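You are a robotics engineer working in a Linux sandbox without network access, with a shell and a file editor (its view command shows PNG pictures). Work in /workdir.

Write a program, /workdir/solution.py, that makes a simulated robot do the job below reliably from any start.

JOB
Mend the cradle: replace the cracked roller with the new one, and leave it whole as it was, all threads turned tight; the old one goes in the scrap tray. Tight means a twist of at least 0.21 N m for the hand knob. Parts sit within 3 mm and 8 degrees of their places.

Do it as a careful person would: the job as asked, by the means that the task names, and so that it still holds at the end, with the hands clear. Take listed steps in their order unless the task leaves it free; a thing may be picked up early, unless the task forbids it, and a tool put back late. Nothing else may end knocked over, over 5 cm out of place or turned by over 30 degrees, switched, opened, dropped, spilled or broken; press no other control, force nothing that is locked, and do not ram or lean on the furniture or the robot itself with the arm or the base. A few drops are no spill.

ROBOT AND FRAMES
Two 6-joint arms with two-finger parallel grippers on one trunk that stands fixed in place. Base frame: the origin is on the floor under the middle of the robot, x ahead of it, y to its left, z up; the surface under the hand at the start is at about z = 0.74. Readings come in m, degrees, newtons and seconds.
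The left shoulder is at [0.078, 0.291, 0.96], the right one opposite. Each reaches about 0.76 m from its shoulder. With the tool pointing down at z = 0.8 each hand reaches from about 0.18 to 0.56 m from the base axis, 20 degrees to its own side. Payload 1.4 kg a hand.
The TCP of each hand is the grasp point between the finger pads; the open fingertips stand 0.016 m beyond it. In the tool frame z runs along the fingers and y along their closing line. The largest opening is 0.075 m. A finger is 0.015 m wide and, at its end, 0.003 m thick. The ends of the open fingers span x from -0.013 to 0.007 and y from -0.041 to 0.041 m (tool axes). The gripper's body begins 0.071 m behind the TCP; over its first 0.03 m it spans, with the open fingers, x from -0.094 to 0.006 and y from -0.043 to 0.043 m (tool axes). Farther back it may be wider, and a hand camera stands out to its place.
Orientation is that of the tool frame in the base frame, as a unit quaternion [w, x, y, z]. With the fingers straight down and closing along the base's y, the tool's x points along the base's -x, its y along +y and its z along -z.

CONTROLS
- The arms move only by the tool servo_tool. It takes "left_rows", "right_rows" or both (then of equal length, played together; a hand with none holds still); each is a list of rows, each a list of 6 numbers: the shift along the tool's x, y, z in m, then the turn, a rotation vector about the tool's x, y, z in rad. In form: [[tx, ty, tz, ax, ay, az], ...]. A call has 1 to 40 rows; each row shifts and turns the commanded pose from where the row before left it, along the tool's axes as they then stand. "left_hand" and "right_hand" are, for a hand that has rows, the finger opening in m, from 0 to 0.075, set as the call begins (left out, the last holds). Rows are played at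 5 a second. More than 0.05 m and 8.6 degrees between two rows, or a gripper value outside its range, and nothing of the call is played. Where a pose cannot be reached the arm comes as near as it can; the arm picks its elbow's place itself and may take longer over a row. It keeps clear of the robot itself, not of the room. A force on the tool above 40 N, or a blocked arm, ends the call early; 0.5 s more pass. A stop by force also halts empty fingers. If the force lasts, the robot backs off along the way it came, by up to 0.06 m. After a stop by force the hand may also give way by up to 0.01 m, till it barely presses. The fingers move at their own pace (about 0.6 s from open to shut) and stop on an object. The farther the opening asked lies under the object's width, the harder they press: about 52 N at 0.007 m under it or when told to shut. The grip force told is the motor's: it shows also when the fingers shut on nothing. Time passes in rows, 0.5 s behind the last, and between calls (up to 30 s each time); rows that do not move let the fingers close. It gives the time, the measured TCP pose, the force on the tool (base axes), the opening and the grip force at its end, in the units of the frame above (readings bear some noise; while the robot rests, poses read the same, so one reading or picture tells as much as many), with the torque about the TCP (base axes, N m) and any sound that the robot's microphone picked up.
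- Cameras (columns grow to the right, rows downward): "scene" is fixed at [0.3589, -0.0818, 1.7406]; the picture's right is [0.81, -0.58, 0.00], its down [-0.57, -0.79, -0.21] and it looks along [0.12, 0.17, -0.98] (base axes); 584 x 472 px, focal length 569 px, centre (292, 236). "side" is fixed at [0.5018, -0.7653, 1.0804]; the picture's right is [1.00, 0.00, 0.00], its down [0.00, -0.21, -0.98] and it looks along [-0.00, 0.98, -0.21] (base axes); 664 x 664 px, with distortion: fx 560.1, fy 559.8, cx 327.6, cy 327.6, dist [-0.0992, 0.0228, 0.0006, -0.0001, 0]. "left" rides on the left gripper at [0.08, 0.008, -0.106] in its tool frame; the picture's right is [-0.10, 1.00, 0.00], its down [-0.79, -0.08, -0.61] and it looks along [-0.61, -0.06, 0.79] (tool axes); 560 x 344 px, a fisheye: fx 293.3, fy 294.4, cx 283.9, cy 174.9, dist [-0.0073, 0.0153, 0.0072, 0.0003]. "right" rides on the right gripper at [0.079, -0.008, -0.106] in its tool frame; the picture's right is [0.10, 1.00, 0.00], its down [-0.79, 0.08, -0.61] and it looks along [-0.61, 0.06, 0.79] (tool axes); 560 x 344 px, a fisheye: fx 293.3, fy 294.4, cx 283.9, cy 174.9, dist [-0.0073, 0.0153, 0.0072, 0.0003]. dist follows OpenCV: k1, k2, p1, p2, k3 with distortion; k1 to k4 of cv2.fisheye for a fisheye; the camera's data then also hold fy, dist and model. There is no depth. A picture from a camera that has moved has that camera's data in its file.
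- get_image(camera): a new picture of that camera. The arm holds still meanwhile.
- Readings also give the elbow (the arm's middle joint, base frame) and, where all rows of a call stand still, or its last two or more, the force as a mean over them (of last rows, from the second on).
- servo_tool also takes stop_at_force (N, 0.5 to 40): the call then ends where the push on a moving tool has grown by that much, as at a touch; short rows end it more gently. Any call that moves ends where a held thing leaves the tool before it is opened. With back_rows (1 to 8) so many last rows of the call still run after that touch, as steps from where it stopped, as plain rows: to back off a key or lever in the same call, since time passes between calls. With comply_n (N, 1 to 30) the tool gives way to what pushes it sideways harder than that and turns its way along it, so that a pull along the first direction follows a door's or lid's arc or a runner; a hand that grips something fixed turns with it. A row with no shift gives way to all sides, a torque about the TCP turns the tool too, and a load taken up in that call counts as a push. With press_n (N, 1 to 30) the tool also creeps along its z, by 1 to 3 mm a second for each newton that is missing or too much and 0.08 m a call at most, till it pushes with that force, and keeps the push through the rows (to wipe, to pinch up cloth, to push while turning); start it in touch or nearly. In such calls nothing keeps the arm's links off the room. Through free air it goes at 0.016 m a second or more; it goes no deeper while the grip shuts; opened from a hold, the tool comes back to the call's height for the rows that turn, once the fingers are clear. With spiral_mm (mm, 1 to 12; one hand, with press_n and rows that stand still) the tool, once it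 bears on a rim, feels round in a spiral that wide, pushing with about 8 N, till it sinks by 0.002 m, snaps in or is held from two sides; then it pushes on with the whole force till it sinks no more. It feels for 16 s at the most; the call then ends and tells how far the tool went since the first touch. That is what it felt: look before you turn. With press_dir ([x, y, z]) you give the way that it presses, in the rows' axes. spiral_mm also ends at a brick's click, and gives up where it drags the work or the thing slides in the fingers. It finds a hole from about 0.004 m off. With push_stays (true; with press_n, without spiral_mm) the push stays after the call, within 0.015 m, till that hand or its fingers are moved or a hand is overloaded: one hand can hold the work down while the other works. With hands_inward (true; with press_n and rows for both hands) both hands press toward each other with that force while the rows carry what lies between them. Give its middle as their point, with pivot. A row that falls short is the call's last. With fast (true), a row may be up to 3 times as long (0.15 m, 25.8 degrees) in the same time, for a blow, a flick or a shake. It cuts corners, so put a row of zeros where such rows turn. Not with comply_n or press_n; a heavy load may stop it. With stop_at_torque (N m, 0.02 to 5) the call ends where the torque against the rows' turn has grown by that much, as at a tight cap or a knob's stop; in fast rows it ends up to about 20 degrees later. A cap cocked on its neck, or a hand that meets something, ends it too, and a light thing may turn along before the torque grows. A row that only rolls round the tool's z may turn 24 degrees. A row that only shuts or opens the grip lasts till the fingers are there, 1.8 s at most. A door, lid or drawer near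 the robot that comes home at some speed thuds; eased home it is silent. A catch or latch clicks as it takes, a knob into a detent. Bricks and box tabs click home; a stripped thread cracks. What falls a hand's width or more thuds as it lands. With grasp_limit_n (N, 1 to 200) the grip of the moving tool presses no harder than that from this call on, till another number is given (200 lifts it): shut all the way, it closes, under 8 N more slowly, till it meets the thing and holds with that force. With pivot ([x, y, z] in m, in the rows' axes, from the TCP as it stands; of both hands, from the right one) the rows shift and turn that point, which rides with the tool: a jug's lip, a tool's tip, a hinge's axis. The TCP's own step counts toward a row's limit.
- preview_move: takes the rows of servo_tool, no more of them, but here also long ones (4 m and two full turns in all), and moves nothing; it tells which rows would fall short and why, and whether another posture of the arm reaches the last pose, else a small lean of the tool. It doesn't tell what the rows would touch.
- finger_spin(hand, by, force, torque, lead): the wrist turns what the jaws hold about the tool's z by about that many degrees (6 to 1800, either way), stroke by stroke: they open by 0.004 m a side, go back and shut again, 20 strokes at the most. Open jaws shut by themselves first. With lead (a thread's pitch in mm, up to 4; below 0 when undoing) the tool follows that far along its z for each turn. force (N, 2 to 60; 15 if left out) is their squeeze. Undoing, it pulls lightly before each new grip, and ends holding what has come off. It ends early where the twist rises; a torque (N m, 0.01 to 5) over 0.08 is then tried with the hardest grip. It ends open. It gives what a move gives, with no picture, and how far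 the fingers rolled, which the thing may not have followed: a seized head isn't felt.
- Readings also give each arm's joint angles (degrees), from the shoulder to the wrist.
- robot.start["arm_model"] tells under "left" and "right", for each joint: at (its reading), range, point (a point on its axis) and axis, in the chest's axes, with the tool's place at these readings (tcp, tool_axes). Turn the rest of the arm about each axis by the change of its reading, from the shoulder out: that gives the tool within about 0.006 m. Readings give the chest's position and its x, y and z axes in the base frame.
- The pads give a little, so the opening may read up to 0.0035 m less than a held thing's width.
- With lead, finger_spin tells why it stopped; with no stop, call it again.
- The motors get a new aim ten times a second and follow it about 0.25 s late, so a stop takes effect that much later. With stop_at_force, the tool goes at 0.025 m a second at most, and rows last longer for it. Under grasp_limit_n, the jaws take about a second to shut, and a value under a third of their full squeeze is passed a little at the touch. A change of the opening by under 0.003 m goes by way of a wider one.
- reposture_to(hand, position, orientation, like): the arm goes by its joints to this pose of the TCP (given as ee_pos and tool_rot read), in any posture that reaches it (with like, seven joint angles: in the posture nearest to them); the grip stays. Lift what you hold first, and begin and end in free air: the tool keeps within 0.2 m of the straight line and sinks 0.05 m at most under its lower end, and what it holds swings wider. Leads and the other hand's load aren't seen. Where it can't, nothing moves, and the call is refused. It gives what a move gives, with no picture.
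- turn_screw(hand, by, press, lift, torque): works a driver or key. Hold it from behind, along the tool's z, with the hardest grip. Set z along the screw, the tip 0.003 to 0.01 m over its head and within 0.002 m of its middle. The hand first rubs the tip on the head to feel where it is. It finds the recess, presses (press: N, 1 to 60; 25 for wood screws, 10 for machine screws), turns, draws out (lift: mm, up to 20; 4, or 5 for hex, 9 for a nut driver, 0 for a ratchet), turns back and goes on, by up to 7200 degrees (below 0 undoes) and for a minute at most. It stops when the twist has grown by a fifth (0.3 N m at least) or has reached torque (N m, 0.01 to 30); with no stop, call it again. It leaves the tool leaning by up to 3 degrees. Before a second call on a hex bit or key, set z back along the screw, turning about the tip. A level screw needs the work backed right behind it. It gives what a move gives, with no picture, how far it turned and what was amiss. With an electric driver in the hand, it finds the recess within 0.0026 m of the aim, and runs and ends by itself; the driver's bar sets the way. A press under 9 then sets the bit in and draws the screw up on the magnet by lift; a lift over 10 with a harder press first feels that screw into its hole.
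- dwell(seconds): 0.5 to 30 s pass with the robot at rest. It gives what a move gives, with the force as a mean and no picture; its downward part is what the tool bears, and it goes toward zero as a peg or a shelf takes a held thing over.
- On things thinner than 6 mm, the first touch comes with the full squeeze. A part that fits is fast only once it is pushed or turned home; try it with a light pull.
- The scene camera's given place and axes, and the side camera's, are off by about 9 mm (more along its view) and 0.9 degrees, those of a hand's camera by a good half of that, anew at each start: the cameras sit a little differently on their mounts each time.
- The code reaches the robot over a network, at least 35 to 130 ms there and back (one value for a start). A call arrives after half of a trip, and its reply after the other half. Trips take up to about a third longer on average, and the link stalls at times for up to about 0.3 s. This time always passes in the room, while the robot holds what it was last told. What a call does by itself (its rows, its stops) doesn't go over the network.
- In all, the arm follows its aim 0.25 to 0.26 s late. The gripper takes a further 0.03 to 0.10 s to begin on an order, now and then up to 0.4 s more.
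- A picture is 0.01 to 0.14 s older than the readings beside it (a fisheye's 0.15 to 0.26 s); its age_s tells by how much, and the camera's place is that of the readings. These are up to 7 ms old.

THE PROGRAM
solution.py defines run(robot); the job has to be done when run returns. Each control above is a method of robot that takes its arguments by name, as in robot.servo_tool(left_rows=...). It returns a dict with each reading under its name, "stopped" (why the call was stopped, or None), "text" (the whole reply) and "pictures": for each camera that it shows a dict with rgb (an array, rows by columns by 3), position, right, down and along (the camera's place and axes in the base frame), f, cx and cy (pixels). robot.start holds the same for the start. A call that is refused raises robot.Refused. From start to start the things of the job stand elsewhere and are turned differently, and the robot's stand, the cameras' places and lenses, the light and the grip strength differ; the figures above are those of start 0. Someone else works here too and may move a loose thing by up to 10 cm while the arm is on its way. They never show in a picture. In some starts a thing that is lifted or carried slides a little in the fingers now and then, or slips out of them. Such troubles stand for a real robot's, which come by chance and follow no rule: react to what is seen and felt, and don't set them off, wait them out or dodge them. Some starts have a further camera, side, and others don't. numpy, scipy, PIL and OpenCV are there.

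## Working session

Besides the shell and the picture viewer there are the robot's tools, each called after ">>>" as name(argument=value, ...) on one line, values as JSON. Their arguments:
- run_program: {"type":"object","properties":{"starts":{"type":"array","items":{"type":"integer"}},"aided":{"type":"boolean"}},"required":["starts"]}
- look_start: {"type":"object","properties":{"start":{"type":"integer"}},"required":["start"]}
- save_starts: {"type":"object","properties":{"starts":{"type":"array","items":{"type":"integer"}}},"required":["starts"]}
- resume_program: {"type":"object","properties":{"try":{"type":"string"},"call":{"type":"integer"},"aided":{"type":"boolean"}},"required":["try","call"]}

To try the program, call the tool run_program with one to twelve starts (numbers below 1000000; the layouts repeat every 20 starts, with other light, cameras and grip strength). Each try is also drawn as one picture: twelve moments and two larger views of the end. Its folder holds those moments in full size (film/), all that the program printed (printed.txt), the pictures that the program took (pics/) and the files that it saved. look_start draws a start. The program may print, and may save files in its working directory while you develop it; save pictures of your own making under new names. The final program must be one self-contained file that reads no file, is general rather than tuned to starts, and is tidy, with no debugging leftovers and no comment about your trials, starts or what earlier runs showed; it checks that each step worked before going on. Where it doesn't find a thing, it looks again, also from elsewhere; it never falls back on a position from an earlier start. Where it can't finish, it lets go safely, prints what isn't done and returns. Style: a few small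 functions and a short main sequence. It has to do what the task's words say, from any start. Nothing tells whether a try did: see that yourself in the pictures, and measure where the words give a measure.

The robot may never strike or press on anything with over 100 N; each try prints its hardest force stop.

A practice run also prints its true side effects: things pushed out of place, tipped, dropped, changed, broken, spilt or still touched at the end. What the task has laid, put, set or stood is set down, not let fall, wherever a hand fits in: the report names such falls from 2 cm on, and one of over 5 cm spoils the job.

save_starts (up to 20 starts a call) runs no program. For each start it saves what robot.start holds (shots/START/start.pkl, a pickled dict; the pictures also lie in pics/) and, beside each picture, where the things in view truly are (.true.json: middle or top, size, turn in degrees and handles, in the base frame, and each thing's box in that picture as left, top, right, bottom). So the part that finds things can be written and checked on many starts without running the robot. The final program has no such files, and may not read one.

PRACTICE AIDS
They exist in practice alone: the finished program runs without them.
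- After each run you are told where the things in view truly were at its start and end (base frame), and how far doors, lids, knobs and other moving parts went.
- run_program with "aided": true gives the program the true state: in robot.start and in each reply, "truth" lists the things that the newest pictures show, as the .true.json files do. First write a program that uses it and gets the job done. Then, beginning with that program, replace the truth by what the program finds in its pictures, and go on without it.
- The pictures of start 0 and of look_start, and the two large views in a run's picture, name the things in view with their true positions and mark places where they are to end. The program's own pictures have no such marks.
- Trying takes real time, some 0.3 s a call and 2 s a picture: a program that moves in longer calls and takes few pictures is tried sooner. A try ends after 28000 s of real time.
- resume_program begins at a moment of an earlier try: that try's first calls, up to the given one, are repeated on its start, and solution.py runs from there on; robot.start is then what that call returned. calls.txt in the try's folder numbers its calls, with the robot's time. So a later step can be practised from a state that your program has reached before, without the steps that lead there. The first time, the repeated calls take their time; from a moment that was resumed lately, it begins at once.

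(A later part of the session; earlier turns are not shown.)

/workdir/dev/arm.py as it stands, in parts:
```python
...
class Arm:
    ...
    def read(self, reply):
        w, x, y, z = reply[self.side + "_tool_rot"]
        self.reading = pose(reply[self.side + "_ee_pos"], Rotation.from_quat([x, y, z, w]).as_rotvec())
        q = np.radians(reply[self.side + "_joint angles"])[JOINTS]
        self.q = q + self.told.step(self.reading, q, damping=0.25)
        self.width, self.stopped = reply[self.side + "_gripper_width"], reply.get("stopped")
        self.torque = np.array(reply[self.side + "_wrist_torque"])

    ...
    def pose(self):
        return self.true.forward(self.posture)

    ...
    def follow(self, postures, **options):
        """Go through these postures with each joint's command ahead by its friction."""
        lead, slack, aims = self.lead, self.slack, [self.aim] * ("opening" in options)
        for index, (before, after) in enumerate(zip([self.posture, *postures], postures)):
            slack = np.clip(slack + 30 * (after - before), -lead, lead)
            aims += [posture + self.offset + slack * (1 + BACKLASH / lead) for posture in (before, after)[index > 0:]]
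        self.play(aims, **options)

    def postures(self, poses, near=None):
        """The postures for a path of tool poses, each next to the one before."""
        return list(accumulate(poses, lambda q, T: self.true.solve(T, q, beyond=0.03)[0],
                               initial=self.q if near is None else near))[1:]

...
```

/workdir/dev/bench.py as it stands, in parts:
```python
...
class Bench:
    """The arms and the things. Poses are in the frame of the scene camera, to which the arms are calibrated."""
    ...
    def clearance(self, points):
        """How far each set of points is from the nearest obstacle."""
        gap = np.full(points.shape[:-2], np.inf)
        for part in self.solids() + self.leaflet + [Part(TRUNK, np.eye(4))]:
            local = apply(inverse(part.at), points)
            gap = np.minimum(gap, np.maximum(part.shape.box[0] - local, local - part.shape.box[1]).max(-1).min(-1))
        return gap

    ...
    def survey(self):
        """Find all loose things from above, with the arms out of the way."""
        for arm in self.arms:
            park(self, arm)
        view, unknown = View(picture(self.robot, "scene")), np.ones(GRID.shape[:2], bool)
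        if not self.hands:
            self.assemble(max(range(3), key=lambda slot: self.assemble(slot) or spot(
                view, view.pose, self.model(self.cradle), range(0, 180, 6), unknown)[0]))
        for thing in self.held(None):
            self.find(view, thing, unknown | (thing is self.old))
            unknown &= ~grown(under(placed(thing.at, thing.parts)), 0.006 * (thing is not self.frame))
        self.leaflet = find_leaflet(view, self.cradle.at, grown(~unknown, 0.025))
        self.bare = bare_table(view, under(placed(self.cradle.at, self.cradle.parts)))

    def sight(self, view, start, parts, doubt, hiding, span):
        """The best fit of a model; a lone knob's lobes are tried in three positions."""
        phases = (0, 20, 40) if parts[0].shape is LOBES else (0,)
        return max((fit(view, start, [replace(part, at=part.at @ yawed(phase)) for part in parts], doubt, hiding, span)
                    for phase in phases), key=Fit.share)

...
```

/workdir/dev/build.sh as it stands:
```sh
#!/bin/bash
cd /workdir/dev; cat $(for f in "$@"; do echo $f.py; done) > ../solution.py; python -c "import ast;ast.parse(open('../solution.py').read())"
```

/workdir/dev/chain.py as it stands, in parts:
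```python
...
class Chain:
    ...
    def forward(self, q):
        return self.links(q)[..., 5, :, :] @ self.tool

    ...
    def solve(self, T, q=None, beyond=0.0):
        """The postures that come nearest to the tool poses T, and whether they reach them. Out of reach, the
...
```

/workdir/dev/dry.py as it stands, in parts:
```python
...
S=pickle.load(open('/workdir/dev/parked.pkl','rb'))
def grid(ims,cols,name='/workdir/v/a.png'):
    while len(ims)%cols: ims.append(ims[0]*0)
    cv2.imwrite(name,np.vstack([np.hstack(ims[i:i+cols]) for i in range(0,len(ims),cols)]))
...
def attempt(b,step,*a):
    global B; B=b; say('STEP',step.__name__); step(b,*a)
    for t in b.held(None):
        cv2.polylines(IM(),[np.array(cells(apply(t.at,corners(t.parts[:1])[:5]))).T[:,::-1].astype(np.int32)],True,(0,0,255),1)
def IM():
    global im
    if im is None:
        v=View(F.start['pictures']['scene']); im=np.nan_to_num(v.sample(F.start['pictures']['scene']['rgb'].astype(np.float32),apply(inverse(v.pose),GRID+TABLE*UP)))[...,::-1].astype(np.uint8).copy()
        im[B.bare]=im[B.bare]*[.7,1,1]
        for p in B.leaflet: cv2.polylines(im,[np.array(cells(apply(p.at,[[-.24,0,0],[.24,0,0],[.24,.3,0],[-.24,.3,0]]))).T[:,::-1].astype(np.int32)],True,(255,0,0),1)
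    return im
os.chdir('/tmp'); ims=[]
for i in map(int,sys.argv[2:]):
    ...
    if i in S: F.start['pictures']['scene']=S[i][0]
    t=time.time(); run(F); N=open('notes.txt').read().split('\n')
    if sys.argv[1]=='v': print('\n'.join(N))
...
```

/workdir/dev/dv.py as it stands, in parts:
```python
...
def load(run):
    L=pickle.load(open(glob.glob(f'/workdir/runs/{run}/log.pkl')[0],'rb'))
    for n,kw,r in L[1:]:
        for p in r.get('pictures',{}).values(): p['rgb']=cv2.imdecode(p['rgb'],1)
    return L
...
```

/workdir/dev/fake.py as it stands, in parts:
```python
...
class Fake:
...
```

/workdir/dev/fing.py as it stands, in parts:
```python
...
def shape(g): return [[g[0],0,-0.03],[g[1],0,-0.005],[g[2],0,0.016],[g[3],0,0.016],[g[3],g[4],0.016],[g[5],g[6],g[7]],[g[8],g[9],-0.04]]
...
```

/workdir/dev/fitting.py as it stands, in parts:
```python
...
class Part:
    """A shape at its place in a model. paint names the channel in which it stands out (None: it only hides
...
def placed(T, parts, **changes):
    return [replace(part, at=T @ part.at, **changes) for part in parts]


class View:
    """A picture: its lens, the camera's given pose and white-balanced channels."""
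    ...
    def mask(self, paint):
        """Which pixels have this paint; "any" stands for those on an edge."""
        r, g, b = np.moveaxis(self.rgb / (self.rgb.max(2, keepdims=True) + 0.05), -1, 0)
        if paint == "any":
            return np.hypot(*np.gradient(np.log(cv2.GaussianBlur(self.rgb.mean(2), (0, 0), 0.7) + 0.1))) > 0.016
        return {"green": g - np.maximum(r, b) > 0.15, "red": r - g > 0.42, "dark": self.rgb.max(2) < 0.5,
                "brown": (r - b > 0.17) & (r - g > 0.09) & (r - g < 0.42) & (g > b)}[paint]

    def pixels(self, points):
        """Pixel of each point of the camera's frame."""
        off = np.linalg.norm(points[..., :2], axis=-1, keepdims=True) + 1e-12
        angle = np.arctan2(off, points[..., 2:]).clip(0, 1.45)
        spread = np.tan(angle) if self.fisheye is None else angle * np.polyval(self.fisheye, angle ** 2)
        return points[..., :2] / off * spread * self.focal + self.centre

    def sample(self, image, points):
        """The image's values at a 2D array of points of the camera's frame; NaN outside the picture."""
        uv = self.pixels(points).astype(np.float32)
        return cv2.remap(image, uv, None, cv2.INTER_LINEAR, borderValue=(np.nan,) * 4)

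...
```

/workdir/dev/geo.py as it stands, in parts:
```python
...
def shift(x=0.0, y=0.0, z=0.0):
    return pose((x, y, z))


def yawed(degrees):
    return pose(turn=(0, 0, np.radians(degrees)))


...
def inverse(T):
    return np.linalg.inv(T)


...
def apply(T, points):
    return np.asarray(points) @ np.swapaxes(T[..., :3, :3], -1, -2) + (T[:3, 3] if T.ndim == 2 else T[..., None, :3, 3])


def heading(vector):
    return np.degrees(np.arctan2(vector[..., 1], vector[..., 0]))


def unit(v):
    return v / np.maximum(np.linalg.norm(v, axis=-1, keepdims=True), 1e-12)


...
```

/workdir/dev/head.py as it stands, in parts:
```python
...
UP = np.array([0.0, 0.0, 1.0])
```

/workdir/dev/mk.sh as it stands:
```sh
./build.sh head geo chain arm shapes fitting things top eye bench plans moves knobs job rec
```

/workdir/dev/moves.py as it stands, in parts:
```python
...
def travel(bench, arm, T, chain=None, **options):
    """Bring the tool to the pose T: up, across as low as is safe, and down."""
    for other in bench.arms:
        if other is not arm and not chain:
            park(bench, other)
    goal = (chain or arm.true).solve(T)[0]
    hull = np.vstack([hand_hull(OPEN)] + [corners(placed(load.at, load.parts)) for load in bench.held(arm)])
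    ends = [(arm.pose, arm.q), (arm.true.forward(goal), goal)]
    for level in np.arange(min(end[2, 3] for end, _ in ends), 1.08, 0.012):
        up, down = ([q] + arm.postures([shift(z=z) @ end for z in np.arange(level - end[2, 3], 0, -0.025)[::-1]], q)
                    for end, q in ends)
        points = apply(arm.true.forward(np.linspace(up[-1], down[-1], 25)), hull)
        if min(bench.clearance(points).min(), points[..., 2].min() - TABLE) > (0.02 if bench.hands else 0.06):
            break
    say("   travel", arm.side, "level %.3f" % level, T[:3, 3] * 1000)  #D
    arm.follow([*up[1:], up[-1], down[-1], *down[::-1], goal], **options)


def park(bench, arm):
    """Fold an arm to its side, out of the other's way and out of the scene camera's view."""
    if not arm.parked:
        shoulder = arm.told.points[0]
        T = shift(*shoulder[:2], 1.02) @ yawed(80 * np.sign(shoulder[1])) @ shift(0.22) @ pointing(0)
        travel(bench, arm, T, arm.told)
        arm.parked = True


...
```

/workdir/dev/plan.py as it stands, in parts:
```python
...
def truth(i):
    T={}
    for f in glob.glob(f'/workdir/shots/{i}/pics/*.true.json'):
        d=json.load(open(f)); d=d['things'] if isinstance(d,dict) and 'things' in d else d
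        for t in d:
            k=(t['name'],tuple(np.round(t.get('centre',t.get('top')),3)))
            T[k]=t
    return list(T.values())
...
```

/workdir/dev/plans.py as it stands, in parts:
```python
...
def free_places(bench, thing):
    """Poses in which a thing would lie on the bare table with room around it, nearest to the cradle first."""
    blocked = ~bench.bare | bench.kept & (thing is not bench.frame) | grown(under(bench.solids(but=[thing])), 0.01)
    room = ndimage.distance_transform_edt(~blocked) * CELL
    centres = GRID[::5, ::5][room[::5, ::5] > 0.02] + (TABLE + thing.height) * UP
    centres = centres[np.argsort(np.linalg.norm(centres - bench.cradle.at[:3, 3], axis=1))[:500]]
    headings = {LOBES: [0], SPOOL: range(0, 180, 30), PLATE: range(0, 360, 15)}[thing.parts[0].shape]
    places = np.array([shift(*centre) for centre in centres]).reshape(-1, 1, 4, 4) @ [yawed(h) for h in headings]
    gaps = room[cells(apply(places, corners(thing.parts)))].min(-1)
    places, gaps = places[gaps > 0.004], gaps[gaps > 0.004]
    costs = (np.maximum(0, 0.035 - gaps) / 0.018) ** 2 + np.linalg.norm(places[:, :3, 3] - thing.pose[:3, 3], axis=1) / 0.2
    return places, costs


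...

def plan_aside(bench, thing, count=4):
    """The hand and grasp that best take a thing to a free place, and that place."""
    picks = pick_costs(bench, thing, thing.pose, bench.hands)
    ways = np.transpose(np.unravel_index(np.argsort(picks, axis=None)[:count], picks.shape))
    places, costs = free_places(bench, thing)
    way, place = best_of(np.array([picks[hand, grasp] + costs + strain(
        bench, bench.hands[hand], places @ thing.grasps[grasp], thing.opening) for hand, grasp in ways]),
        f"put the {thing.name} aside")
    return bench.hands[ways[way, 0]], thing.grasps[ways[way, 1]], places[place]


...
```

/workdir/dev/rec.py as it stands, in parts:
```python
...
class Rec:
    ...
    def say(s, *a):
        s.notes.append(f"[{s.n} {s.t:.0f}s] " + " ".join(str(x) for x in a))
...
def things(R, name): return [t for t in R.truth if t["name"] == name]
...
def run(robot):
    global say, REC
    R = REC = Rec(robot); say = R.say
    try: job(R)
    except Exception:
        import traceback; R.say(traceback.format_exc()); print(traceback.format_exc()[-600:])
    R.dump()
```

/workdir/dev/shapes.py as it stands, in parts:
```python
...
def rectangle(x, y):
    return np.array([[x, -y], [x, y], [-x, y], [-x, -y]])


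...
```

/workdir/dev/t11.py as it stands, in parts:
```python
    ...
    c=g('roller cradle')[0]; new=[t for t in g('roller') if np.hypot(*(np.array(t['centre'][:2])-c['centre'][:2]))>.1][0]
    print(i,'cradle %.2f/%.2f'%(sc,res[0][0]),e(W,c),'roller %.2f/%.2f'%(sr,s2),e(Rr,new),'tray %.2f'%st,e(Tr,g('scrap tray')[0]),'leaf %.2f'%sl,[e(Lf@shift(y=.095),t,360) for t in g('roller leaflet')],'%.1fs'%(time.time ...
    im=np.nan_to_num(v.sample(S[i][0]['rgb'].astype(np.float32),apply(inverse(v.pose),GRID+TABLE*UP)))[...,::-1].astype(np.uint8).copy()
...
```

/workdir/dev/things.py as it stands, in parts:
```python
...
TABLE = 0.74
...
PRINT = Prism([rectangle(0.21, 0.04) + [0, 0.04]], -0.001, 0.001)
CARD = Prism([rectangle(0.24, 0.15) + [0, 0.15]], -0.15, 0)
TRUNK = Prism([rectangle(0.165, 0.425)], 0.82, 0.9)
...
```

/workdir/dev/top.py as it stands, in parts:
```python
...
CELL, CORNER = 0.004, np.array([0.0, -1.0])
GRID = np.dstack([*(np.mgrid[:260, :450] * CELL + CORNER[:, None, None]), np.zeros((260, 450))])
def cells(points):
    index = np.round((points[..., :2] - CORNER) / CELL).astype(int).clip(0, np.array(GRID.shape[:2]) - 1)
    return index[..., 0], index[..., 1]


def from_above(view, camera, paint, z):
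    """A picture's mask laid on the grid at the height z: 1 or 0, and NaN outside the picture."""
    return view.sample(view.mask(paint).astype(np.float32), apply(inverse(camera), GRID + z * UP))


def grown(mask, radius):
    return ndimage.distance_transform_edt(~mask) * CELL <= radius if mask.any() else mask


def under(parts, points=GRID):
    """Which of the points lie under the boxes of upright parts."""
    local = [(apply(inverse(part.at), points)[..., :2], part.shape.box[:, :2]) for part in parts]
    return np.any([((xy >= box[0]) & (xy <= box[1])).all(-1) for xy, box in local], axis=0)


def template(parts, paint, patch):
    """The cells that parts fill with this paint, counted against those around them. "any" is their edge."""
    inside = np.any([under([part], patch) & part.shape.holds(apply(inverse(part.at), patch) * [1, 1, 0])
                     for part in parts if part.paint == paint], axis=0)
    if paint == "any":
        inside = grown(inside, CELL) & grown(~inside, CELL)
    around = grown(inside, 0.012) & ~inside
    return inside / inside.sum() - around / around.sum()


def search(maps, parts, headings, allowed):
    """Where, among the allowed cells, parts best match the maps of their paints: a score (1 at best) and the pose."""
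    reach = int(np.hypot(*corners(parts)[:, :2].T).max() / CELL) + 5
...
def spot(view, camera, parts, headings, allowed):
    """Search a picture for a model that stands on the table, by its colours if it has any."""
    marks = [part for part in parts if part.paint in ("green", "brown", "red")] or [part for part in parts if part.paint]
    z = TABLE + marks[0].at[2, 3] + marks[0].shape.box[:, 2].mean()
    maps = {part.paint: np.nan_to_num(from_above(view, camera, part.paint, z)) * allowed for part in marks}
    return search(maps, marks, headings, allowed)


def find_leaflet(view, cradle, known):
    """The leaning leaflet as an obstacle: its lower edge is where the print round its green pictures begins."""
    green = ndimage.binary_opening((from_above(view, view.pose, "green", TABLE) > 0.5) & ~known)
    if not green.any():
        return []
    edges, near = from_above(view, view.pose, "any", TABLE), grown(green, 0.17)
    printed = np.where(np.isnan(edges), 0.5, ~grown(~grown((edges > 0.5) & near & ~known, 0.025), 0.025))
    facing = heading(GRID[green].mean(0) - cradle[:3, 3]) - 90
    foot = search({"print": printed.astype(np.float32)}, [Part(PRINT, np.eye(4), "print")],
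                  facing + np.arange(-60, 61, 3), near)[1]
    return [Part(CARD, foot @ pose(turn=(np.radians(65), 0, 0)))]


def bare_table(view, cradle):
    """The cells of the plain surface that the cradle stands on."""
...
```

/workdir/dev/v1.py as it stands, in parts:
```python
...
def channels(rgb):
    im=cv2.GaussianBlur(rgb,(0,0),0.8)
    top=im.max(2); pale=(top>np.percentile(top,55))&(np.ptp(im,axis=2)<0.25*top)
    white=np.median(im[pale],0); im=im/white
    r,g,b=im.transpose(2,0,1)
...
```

View /workdir/v/a.png

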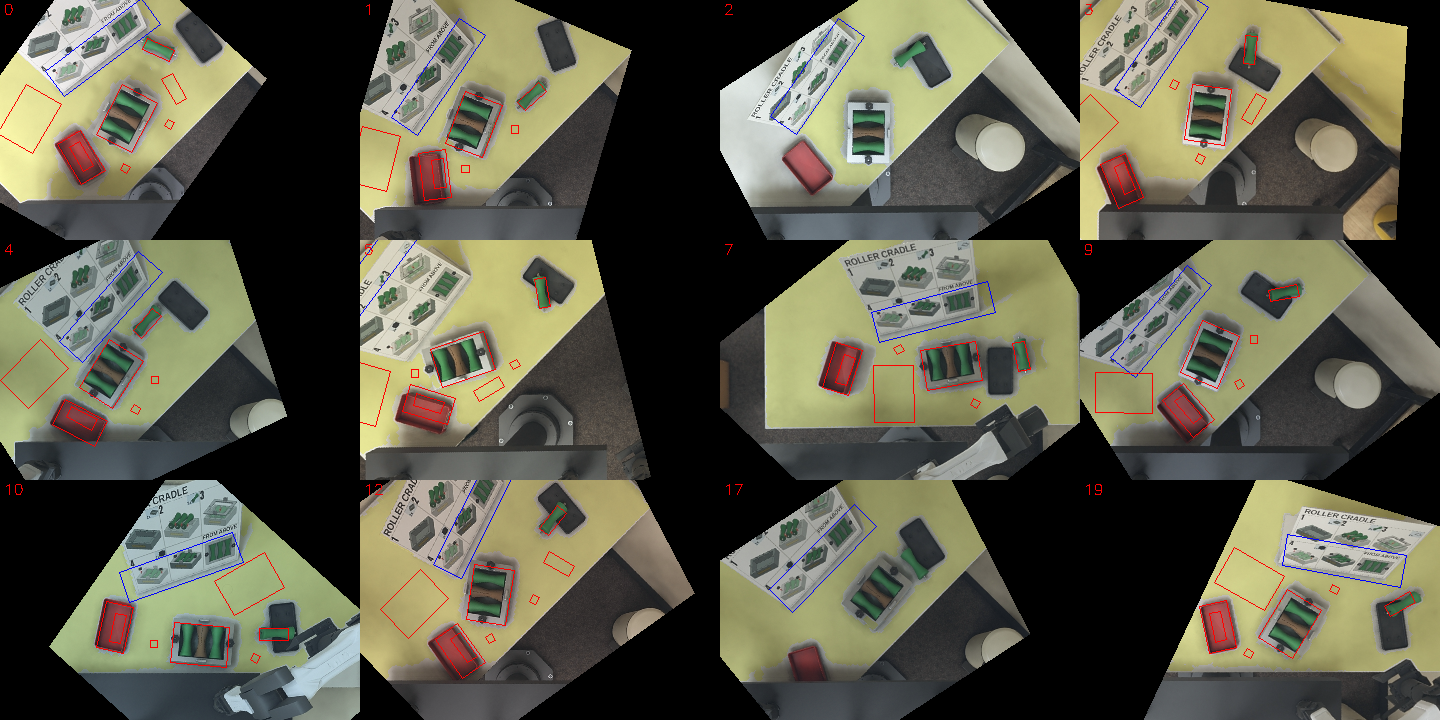

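```bash
cd /workdir/dev; python - <<'E'
s=open('top.py').read()
a=s.index('def find_leaflet')
s=s[:a]+'''def bare_table(view, footprints):
    """The cells of the plain surface round things that stand on the table."""
    rings = [grown(footprint, 0.06) & ~grown(footprint, 0.02) for footprint in footprints]
    shade = view.sample(view.channels["light"], apply(inverse(view.pose), GRID + TABLE * UP))
    plain = (from_above(view, view.pose, "any", TABLE) < 0.5) & (shade > 0.55 * np.nanpercentile(shade[rings[0]], 70))
    labels = ndimage.label(~grown(~plain, 0.008))[0]
    touching = [np.bincount(labels[ring & (labels > 0)], minlength=1).argmax() for ring in rings]
    return grown(np.isin(labels, touching) & (labels > 0), 0.008)


def find_leaflet(view, cradle, bare, known):
    """The leaning leaflet as an obstacle: it begins where the bare table ends in front of its green pictures."""
    green = from_above(view, view.pose, "green", TABLE)
    pictures = ndimage.binary_opening((green > 0.5) & ~known)
    if not pictures.any():
        return []
    away = GRID[pictures].mean(0) - cradle[:3, 3] * [1, 1, 0]
    covered = np.where(np.isnan(green) | known, 0.5, ~bare).astype(np.float32)
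    in_front = grown(pictures, 0.1) & grown(bare, 0.03) & (np.linalg.norm((GRID - cradle[:3, 3])[..., :2], axis=2) < np.linalg.norm(away))
    foot = search({"print": covered}, [Part(PRINT, np.eye(4), "print")], heading(away) - 90 + np.arange(-60, 61, 3), in_front)[1]
    return [Part(CARD, foot @ pose(turn=(np.radians(65), 0, 0)))]
'''
open('top.py','w').write(s)
s=open('bench.py').read()
a=s.index("        self.leaflet = find_leaflet("); b=s.index("    def sight(")
s=s[:a]+'''        self.bare = bare_table(view, [under(placed(thing.at, thing.parts)) for thing in (self.cradle, self.tray)])
        self.leaflet = find_leaflet(view, self.cradle.at, self.bare, grown(~unknown, 0.02))

'''+s[b:]
open('bench.py','w').write(s)
s=open('plans.py').read()
s=s.replace("room[::5, ::5] > 0.02]","room[::5, ::5] > thing.parts[0].shape.box[1, :2].min()]")
open('plans.py','w').write(s)
E
./mk.sh; cat > t14.py <<'E'
exec(open('/workdir/dev/dry.py').read().split("os.chdir('/tmp'); ims")[0])
os.chdir('/tmp'); ims=[]
def job(robot):
    b=Bench(robot); attempt(b,get_ready); IM()[b.kept]=IM()[b.kept]*[1,.6,1]
    for t in things(robot,'roller leaflet'):
        cv2.polylines(IM(),[np.array(cells(apply(shift(*t['centre'])@yawed(t['yaw']),np.c_[rectangle(.21,.096),np.zeros(4)]))).T[:,::-1].astype(np.int32)],True,(0,160,0),1)
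for i in sorted(S):
    F=Fake(i); im=None; F.start['pictures']['scene']=S[i][0]
    run(F); N=open('notes.txt').read().split('\n'); print(i,[x.split('] ')[1].strip()[:44] for x in N if 'plan ' in x or 'find ' in x])
    ims.append(cv2.putText(IM()[::-1,::-1][20:260,60:420].copy(),str(i),(3,14),0,.5,(0,0,255),1))
grid(ims,5 if len(ims)>12 else 4)
E
sed -i 's/im\[B.bare\]\*\[.7,1,1\]/im[B.bare]*[1,1,.6]/' dry.py; python t14.py 2>&1 | cut -c1-250
```

```text
0 ['find cradle 0.84 0.98 | truth-me [-8. 12.', 'find scrap tray 0.78 0.97 | truth-me [-6. 13', 'find new roller 0.81 0.99 | truth-me [-13.  ', 'plan put the keeper frame aside 3.0']
1 ['find cradle 0.83 0.99 | truth-me [19. 12.', 'find scrap tray 0.64 0.45 | truth-me [ 7. 33', 'find new roller 0.84 1.00 | truth-me [15. 12', 'plan put the keeper frame aside 2.5']
Traceback (most recent call last):
  File "<string>", line 1398, in run
  File "/workdir/dev/t14.py", line 4, in job
    b=Bench(robot); attempt(b,get_ready); IM()[b.kept]=IM()[b.kept]*[1,.6,1]
                    ~~~~~~~^^^^^^^^^^^^^
  File "<string>", line 19, in attempt
  File "<string>", line 1247, in get_ready
  File "<string>", line 916, in plan_aside
  File "<string>", line 906, in best_of
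Trouble: no hand can put the keeper frame aside

2 ['find cradle 0.87 0.96 | truth-me [ 5. -9.', 'find scrap tray 0.73 0.99 | truth-me [  9. -', 'find new roller 0.82 1.00 | truth-me [  1. -']
3 ['find cradle 0.83 0.95 | truth-me [-1.  7.', 'find scrap tray 0.63 0.86 | truth-me [-4.  5', 'find new roller 0.83 1.00 | truth-me [-3. 11', 'plan put the keeper frame aside 3.1']
4 ['find cradle 0.81 0.98 | truth-me [ 6. -2.', 'find scrap tray 0.62 0.86 | truth-me [ 7. -2', 'find new roller 0.82 0.99 | truth-me [ 5. -3', 'plan put the keeper frame aside 1.6']
5 ['find cradle 0.84 0.92 | truth-me [  9. -13.', 'find scrap tray 0.69 0.51 | truth-me [-16.  ', 'find new roller 0.78 1.00 | truth-me [  2. -', 'plan put the keeper frame aside 2.1']
7 ['find cradle 0.76 0.93 | truth-me [12. -1.', 'find scrap tray 0.78 0.93 | truth-me [18. 11', 'find new roller 0.86 0.88 | truth-me [ 9. -6', 'plan put the keeper frame aside 4.0']
9 ['find cradle 0.87 0.97 | truth-me [ 4. 20.', 'find scrap tray 0.63 0.56 | truth-me [-9. 40', 'find new roller 0.79 0.98 | truth-me [ 1. 22', 'plan put the keeper frame aside 5.2']
10 ['find cradle 0.84 0.99 | truth-me [-11.   6.', 'find scrap tray 0.83 0.97 | truth-me [-12.  ', 'find new roller 0.76 0.99 | truth-me [-12.  ', 'plan put the keeper frame aside 3.2']
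12 ['find cradle 0.81 0.98 | truth-me [-5.  3.', 'find scrap tray 0.68 0.56 | truth-me [-17.  ', 'find new roller 0.77 0.99 | truth-me [-10.  ', 'plan put the keeper frame aside 2.2']
Traceback (most recent call last):
  File "<string>", line 1398, in run
  File "/workdir/dev/t14.py", line 4, in job
    b=Bench(robot); attempt(b,get_ready); IM()[b.kept]=IM()[b.kept]*[1,.6,1]
                    ~~~~~~~^^^^^^^^^^^^^
  File "<string>", line 19, in attempt
  File "<string>", line 1247, in get_ready
  File "<string>", line 916, in plan_aside
  File "<string>", line 906, in best_of
Trouble: no hand can put the keeper frame aside

17 ['find cradle 0.81 0.97 | truth-me [ 1. -1.', 'find scrap tray 0.40 0.14 | truth-me [-42.  ', 'find new roller 0.84 0.98 | truth-me [-2. -2']
19 ['find cradle 0.82 0.98 | truth-me [-20.   6.', 'find scrap tray 0.90 1.00 | truth-me [-20.  ', 'find new roller 0.73 1.00 | truth-me [-22.  ', 'plan put the keeper frame aside 3.3']
```

View /workdir/v/a.png

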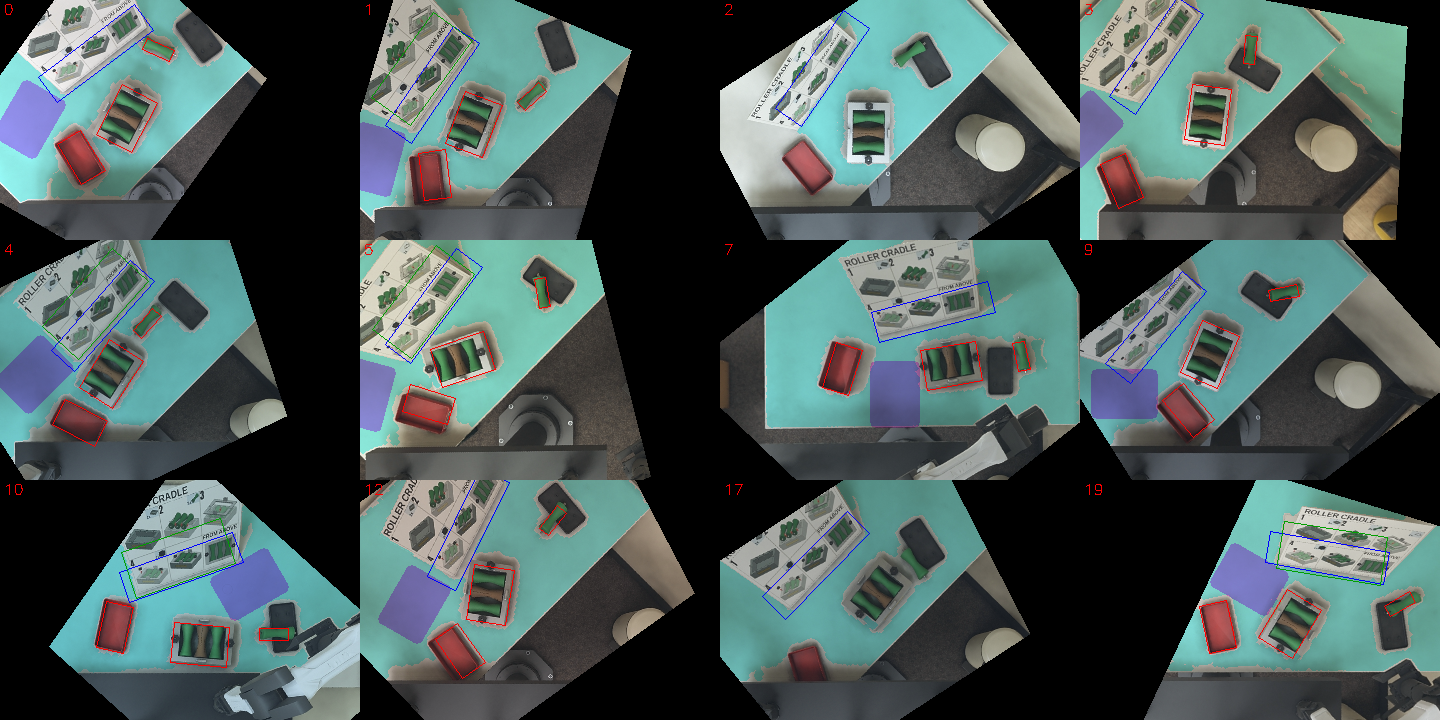

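```bash
cd /workdir/dev; cat > t15.py <<'E'
exec(open('/workdir/dev/plan.py').read().split("if __name__")[0])
S=pickle.load(open('parked.pkl','rb')); ims=[]
for i in (1,5,9,12,17,3):
    v=View(S[i][0]); t=[t for t in truth(i) if t['name']=='scrap tray'][0]
    u=v.pixels(apply(inverse(v.pose),[t['centre']]))[0].astype(int); rgb=np.pad(S[i][0]['rgb'],((90,90),(90,90),(0,0))); m=np.pad(v.mask('red'),90)
    a=rgb[u[1]:u[1]+180,u[0]:u[0]+180,::-1].copy(); b=a.copy(); b[m[u[1]:u[1]+180,u[0]:u[0]+180]]=(0,255,255)
    ims.append(cv2.resize(np.hstack([a,b]),None,fx=1.5,fy=1.5))
v=View(S[3][0]); r,g,b=np.moveaxis(v.rgb,-1,0); ch=(r-b)/(v.rgb.mean(2)+.05)
ims+= [cv2.resize(x,(540,400)) for x in (S[3][0]['rgb'][...,::-1],np.dstack([v.mask('any')*255]*3).astype(np.uint8),cv2.applyColorMap((128+ch*600).clip(0,255).astype(np.uint8),2))]
grid(ims,3)
E
python t15.py
```

```text
(no output)
```

View /workdir/v/a.png

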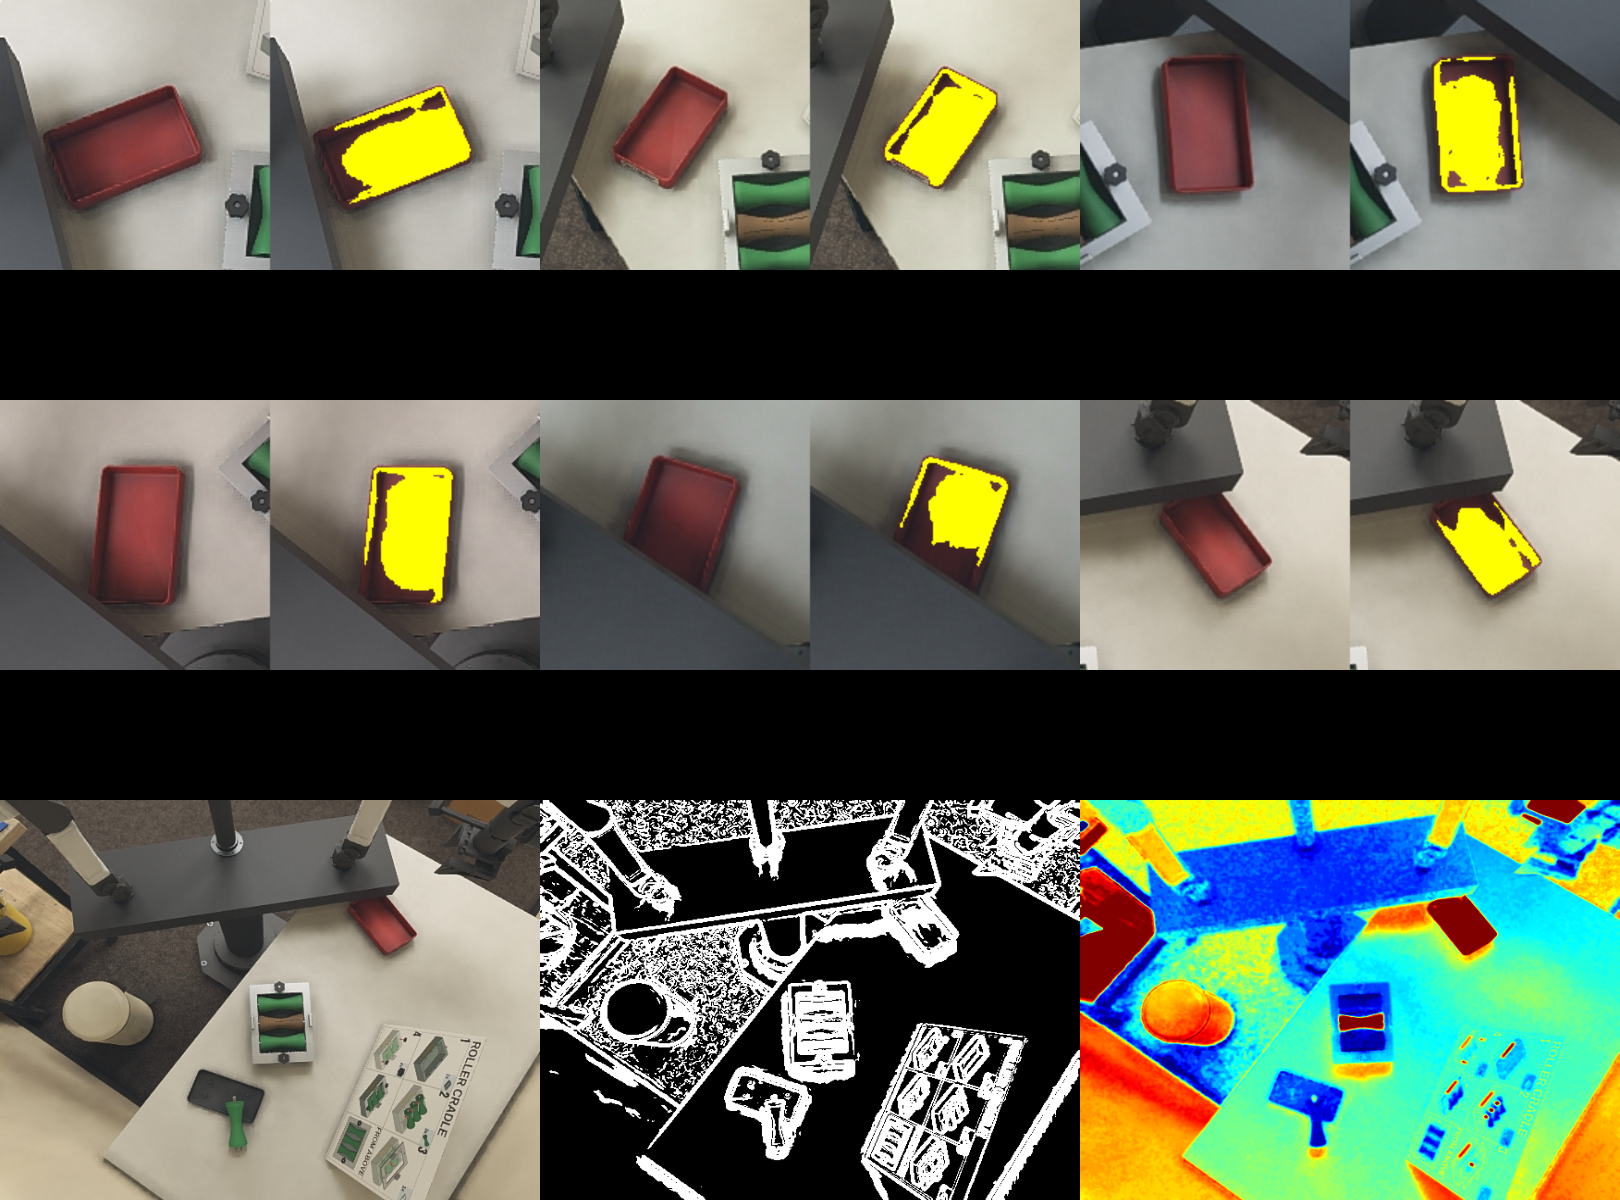

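```bash
cd /workdir/dev; python - <<'E'
s=open('fitting.py').read()
a=s.index('        if paint == "any":\n            return np.hypot'); b=s.index("    def pixels(")
s=s[:a]+'''        if paint == "any":
            slopes = np.gradient(np.log(cv2.GaussianBlur(self.rgb, (0, 0), 0.8) + 0.1), axis=(0, 1))
            return np.hypot(*slopes).max(2) > 0.016
        reddish = g - b < 0.35 * (r - g)
        return {"green": g - np.maximum(r, b) > 0.15, "red": (r - g > 0.18) & reddish,
                "brown": (r - b > 0.17) & (r - g > 0.09) & ~reddish, "dark": self.rgb.max(2) < 0.5}[paint]

'''+s[b:]
open('fitting.py','w').write(s)
s=open('top.py').read()
a=s.index('def from_above'); b=s.index('def grown')
s=s[:a]+'''def from_above(view, camera, paint, z):
    """A picture's mask laid on the grid at the height z: 1 or 0, and NaN outside the picture or behind the trunk."""
    seen = view.sample(view.mask(paint).astype(np.float32), apply(inverse(camera), GRID + z * UP))
    sight_line = GRID + (camera[:3, 3] - GRID) * (TRUNK.box[1, 2] - z) / (camera[2, 3] - z)
    return np.where(under([Part(TRUNK, np.eye(4))], sight_line), np.nan, seen)


'''+s[b:]
s=s.replace("np.nan_to_num(from_above(view, camera, part.paint, z)) * allowed","np.nan_to_num(from_above(view, camera, part.paint, z), nan=0.3) * allowed")
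a=s.index('def bare_table'); b=s.index('def find_leaflet')
s=s[:a]+'''def bare_table(view, footprints):
    """The cells of the plain surface round things that stand on the table, and a little way past the picture's edge."""
    ring = grown(footprints, 0.06) & ~grown(footprints, 0.02)
    shade = view.sample(view.channels["light"], apply(inverse(view.pose), GRID + TABLE * UP))
    plain = (from_above(view, view.pose, "any", TABLE) < 0.5) & (shade > 0.55 * np.nanpercentile(shade[ring], 70))
    past, nearest = ndimage.distance_transform_edt(grown(np.isnan(shade), 0.008), return_indices=True)
    labels = ndimage.label(~grown(~plain[tuple(nearest)] | (past * CELL > 0.07), 0.012))[0]
    touching = np.bincount(labels[ring], minlength=labels.max() + 1) > 30
    return grown(touching[labels] & (labels > 0), 0.012)


'''+s[b:]
open('top.py','w').write(s)
s=open('bench.py').read()
s=s.replace("bare_table(view, [under(placed(thing.at, thing.parts)) for thing in (self.cradle, self.tray)])","bare_table(view, under(placed(self.cradle.at, self.cradle.parts) + placed(self.tray.at, self.tray.parts)))")
open('bench.py','w').write(s)
E
./mk.sh; python t14.py 2>&1 | cut -c1-250 | grep -v '^  '
```

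```text
0 ['find cradle 0.84 0.98 | truth-me [-8. 12.', 'find scrap tray 0.67 0.97 | truth-me [-6. 13', 'find new roller 0.81 0.99 | truth-me [-13.  ', 'plan put the keeper frame aside 3.0']
1 ['find cradle 0.83 0.99 | truth-me [19. 12.', 'find scrap tray 0.59 0.99 | truth-me [21. 13', 'find new roller 0.84 1.00 | truth-me [15. 12', 'plan put the keeper frame aside 2.1']
2 ['find cradle 0.87 0.96 | truth-me [ 5. -9.', 'find scrap tray 0.63 0.99 | truth-me [  9. -', 'find new roller 0.82 1.00 | truth-me [  1. -', 'plan put the keeper frame aside 3.1']
3 ['find cradle 0.83 0.95 | truth-me [-1.  7.', 'find scrap tray 0.64 0.86 | truth-me [-4.  5', 'find new roller 0.83 1.00 | truth-me [-3. 11', 'plan put the keeper frame aside 3.1']
4 ['find cradle 0.81 0.98 | truth-me [ 6. -2.', 'find scrap tray 0.75 0.85 | truth-me [ 7. -2', 'find new roller 0.82 0.99 | truth-me [ 5. -3', 'plan put the keeper frame aside 1.6']
5 ['find cradle 0.84 0.92 | truth-me [  9. -13.', 'find scrap tray 0.55 0.87 | truth-me [ 13. -', 'find new roller 0.78 1.00 | truth-me [  2. -', 'plan put the keeper frame aside 2.1']
7 ['find cradle 0.76 0.93 | truth-me [12. -1.', 'find scrap tray 0.72 0.93 | truth-me [18. 11', 'find new roller 0.86 0.88 | truth-me [ 9. -6', 'plan put the keeper frame aside 4.0']
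9 ['find cradle 0.87 0.97 | truth-me [ 4. 20.', 'find scrap tray 0.59 0.99 | truth-me [ 7. 21', 'find new roller 0.79 0.98 | truth-me [ 1. 22', 'plan put the keeper frame aside 4.4']
10 ['find cradle 0.84 0.99 | truth-me [-11.   6.', 'find scrap tray 0.69 0.97 | truth-me [-11.  ', 'find new roller 0.76 0.99 | truth-me [-12.  ', 'plan put the keeper frame aside 3.2']
12 ['find cradle 0.81 0.98 | truth-me [-5.  3.', 'find scrap tray 0.66 0.90 | truth-me [-3.  1', 'find new roller 0.77 0.99 | truth-me [-10.  ', 'plan put the keeper frame aside 2.2']
Traceback (most recent call last):
Trouble: no hand can put the keeper frame aside

17 ['find cradle 0.81 0.97 | truth-me [ 1. -1.', 'find scrap tray 0.52 0.58 | truth-me [4. 1.', 'find new roller 0.84 0.98 | truth-me [-2. -2']
19 ['find cradle 0.82 0.98 | truth-me [-20.   6.', 'find scrap tray 0.80 1.00 | truth-me [-20.  ', 'find new roller 0.73 1.00 | truth-me [-22.  ', 'plan put the keeper frame aside 3.8']
```

View /workdir/v/a.png

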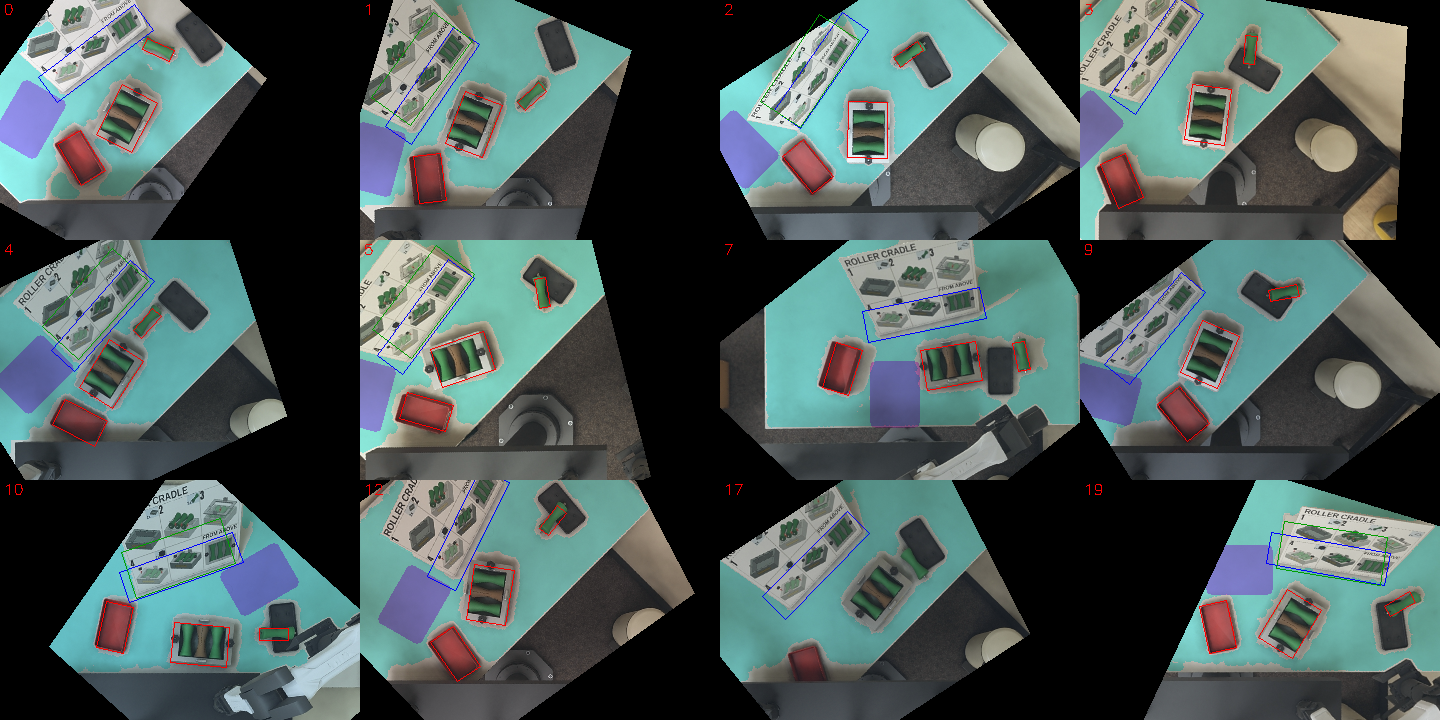

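```bash
cd /workdir/dev; python - <<'E'
s=open('plans.py').read()
s=s.replace('''def plan_aside(bench, thing, count=4):''','''def plan_aside(bench, thing):''')
s=s.replace('''    ways = np.transpose(np.unravel_index(np.argsort(picks, axis=None)[:count], picks.shape))
''','''    ways = np.array([(hand, grasp) for hand, row in enumerate(picks) for grasp in np.argsort(row)[:4]])
''')
open('plans.py','w').write(s)
s=open('moves.py').read()
a=s.index("    for level in np.arange(min("); b=s.index("def park(")
s=s[:a]+'''    for level, inward in product(np.arange(min(end[2, 3] for end, _ in ends), 1.08, 0.012), (0, 0.05, 0.1)):
        if not inward:
            up, down = ([q] + arm.postures([shift(z=z) @ end for z in np.arange(level - end[2, 3], 0, -0.025)[::-1]], q)
                        for end, q in ends)
        across = np.linspace(up[-1], down[-1], 9)
        if inward:
            tools = arm.true.forward(across)
            tools[:, :2, 3] -= unit(tools[:, :2, 3] - arm.true.points[0, :2]) * inward * np.sin(np.linspace(0, np.pi, 9))[:, None]
            across = arm.true.solve(tools, across, beyond=0.03)[0]
        points = apply(arm.true.forward(ndimage.zoom(across, (3, 1), order=1)), hull)
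        if min(bench.clearance(points).min(), points[..., 2].min() - TABLE) > (0.02 if bench.hands else 0.06):
            break
    say("   travel", arm.side, "level %.3f" % level, inward, T[:3, 3] * 1000)  #D
    arm.follow([*up[1:], *across[::2 if inward else 8], *down[::-1], goal], **options)


'''+s[b:]
open('moves.py','w').write(s)
E
./mk.sh; python dry.py s 2 17 2>&1 | cut -c1-520; python dry.py v 4 17 | grep -E "travel|take" | cut -c1-100 | awk '{print $3,$4,$5,$6,$7}' | tr '\n' ';'
```

```text
2 15s put F aside 3.1; direct 4.3; turn K 0.0; S left 0 -125.0 55.0; put K aside 1.1; turn K 2.4; S right 35 -30.0 90.0; put K aside 2.3; put F aside 3.1; put F aside 3.0; carry cracked R  1.0; put cracked R there 0.5; carry new R  4.3; put new R there 0.8; carry F  0.1; put F there 0.1; turn K 2.4; S right 35 -30.0 90.0; reach K 1.3; turn K 0.0; S left 0 -125.0 55.0; reach K 0.0;
17 15s put F aside 4.6; direct 1.8; turn K 2.1; S right 30 -40.0 80.0; put K aside 2.5; turn K 0.2; S right 5 -65.0 115.0; put K aside 0.9; put F aside 4.6; put F aside 3.6; carry cracked R  11.1; put cracked R there 4.4; carry new R  1.8; put new R there 0.9; carry F  2.1; put F there 1.1; turn K 0.2; S right 5 -65.0 115.0; reach K 0.2; turn K 2.1; S right 30 -40.0 80.0; reach K 1.0;
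travel left level 0.969 0;travel right level 0.970 0;travel left level 0.926 0.1;travel left level 0.863 0;travel left level 0.859 0;travel left level 0.876 0;take keeper frame left [;travel left level 0.873 0;travel left level 1.052 0.05;take cracked roller left [-0.;travel left level 0.917 0.1;travel left level 0.869 0;take new roller right [-2.73;travel left level 0.859 0;travel right level 0.818 0;travel right level 0.874 0.1;take keeper frame left [;travel right level 0.847 0;travel left level 0.970 0;travel left level 1.061 0;take hand knob left [-0.97;travel left level 0.851 0.05;travel left level 0.835 0;take hand knob left [-2.37;travel left level 0.858 0;travel left level 0.844 0;travel left level 0.926 0.1;travel left level 1.011 0;travel right level 0.971 0;travel right level 0.870 0;travel right level 0.862 0;travel right level 0.807 0.1;travel right level 0.863 0;take keeper frame left [;travel right level 0.836 0.1;travel left level 0.920 0.1;travel left level 1.063 0;take cracked roller left [;travel left level 0.863 0.05;travel left level 1.001 0;take new roller right [-0.;travel left level 0.853 0;travel right level 0.835 0;travel right level 0.862 0;take keeper frame left [;travel right level 0.845 0;travel left level 0.828 0;travel left level 1.073 0;take hand knob right [-1.69;travel left level 0.913 0.1;travel right level 0.836 0.1;travel right level 0.833 0.05;take hand knob right [-4.87;travel right level 0.866 0;travel right level 0.834 0.05;travel right level 0.863 0;
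```

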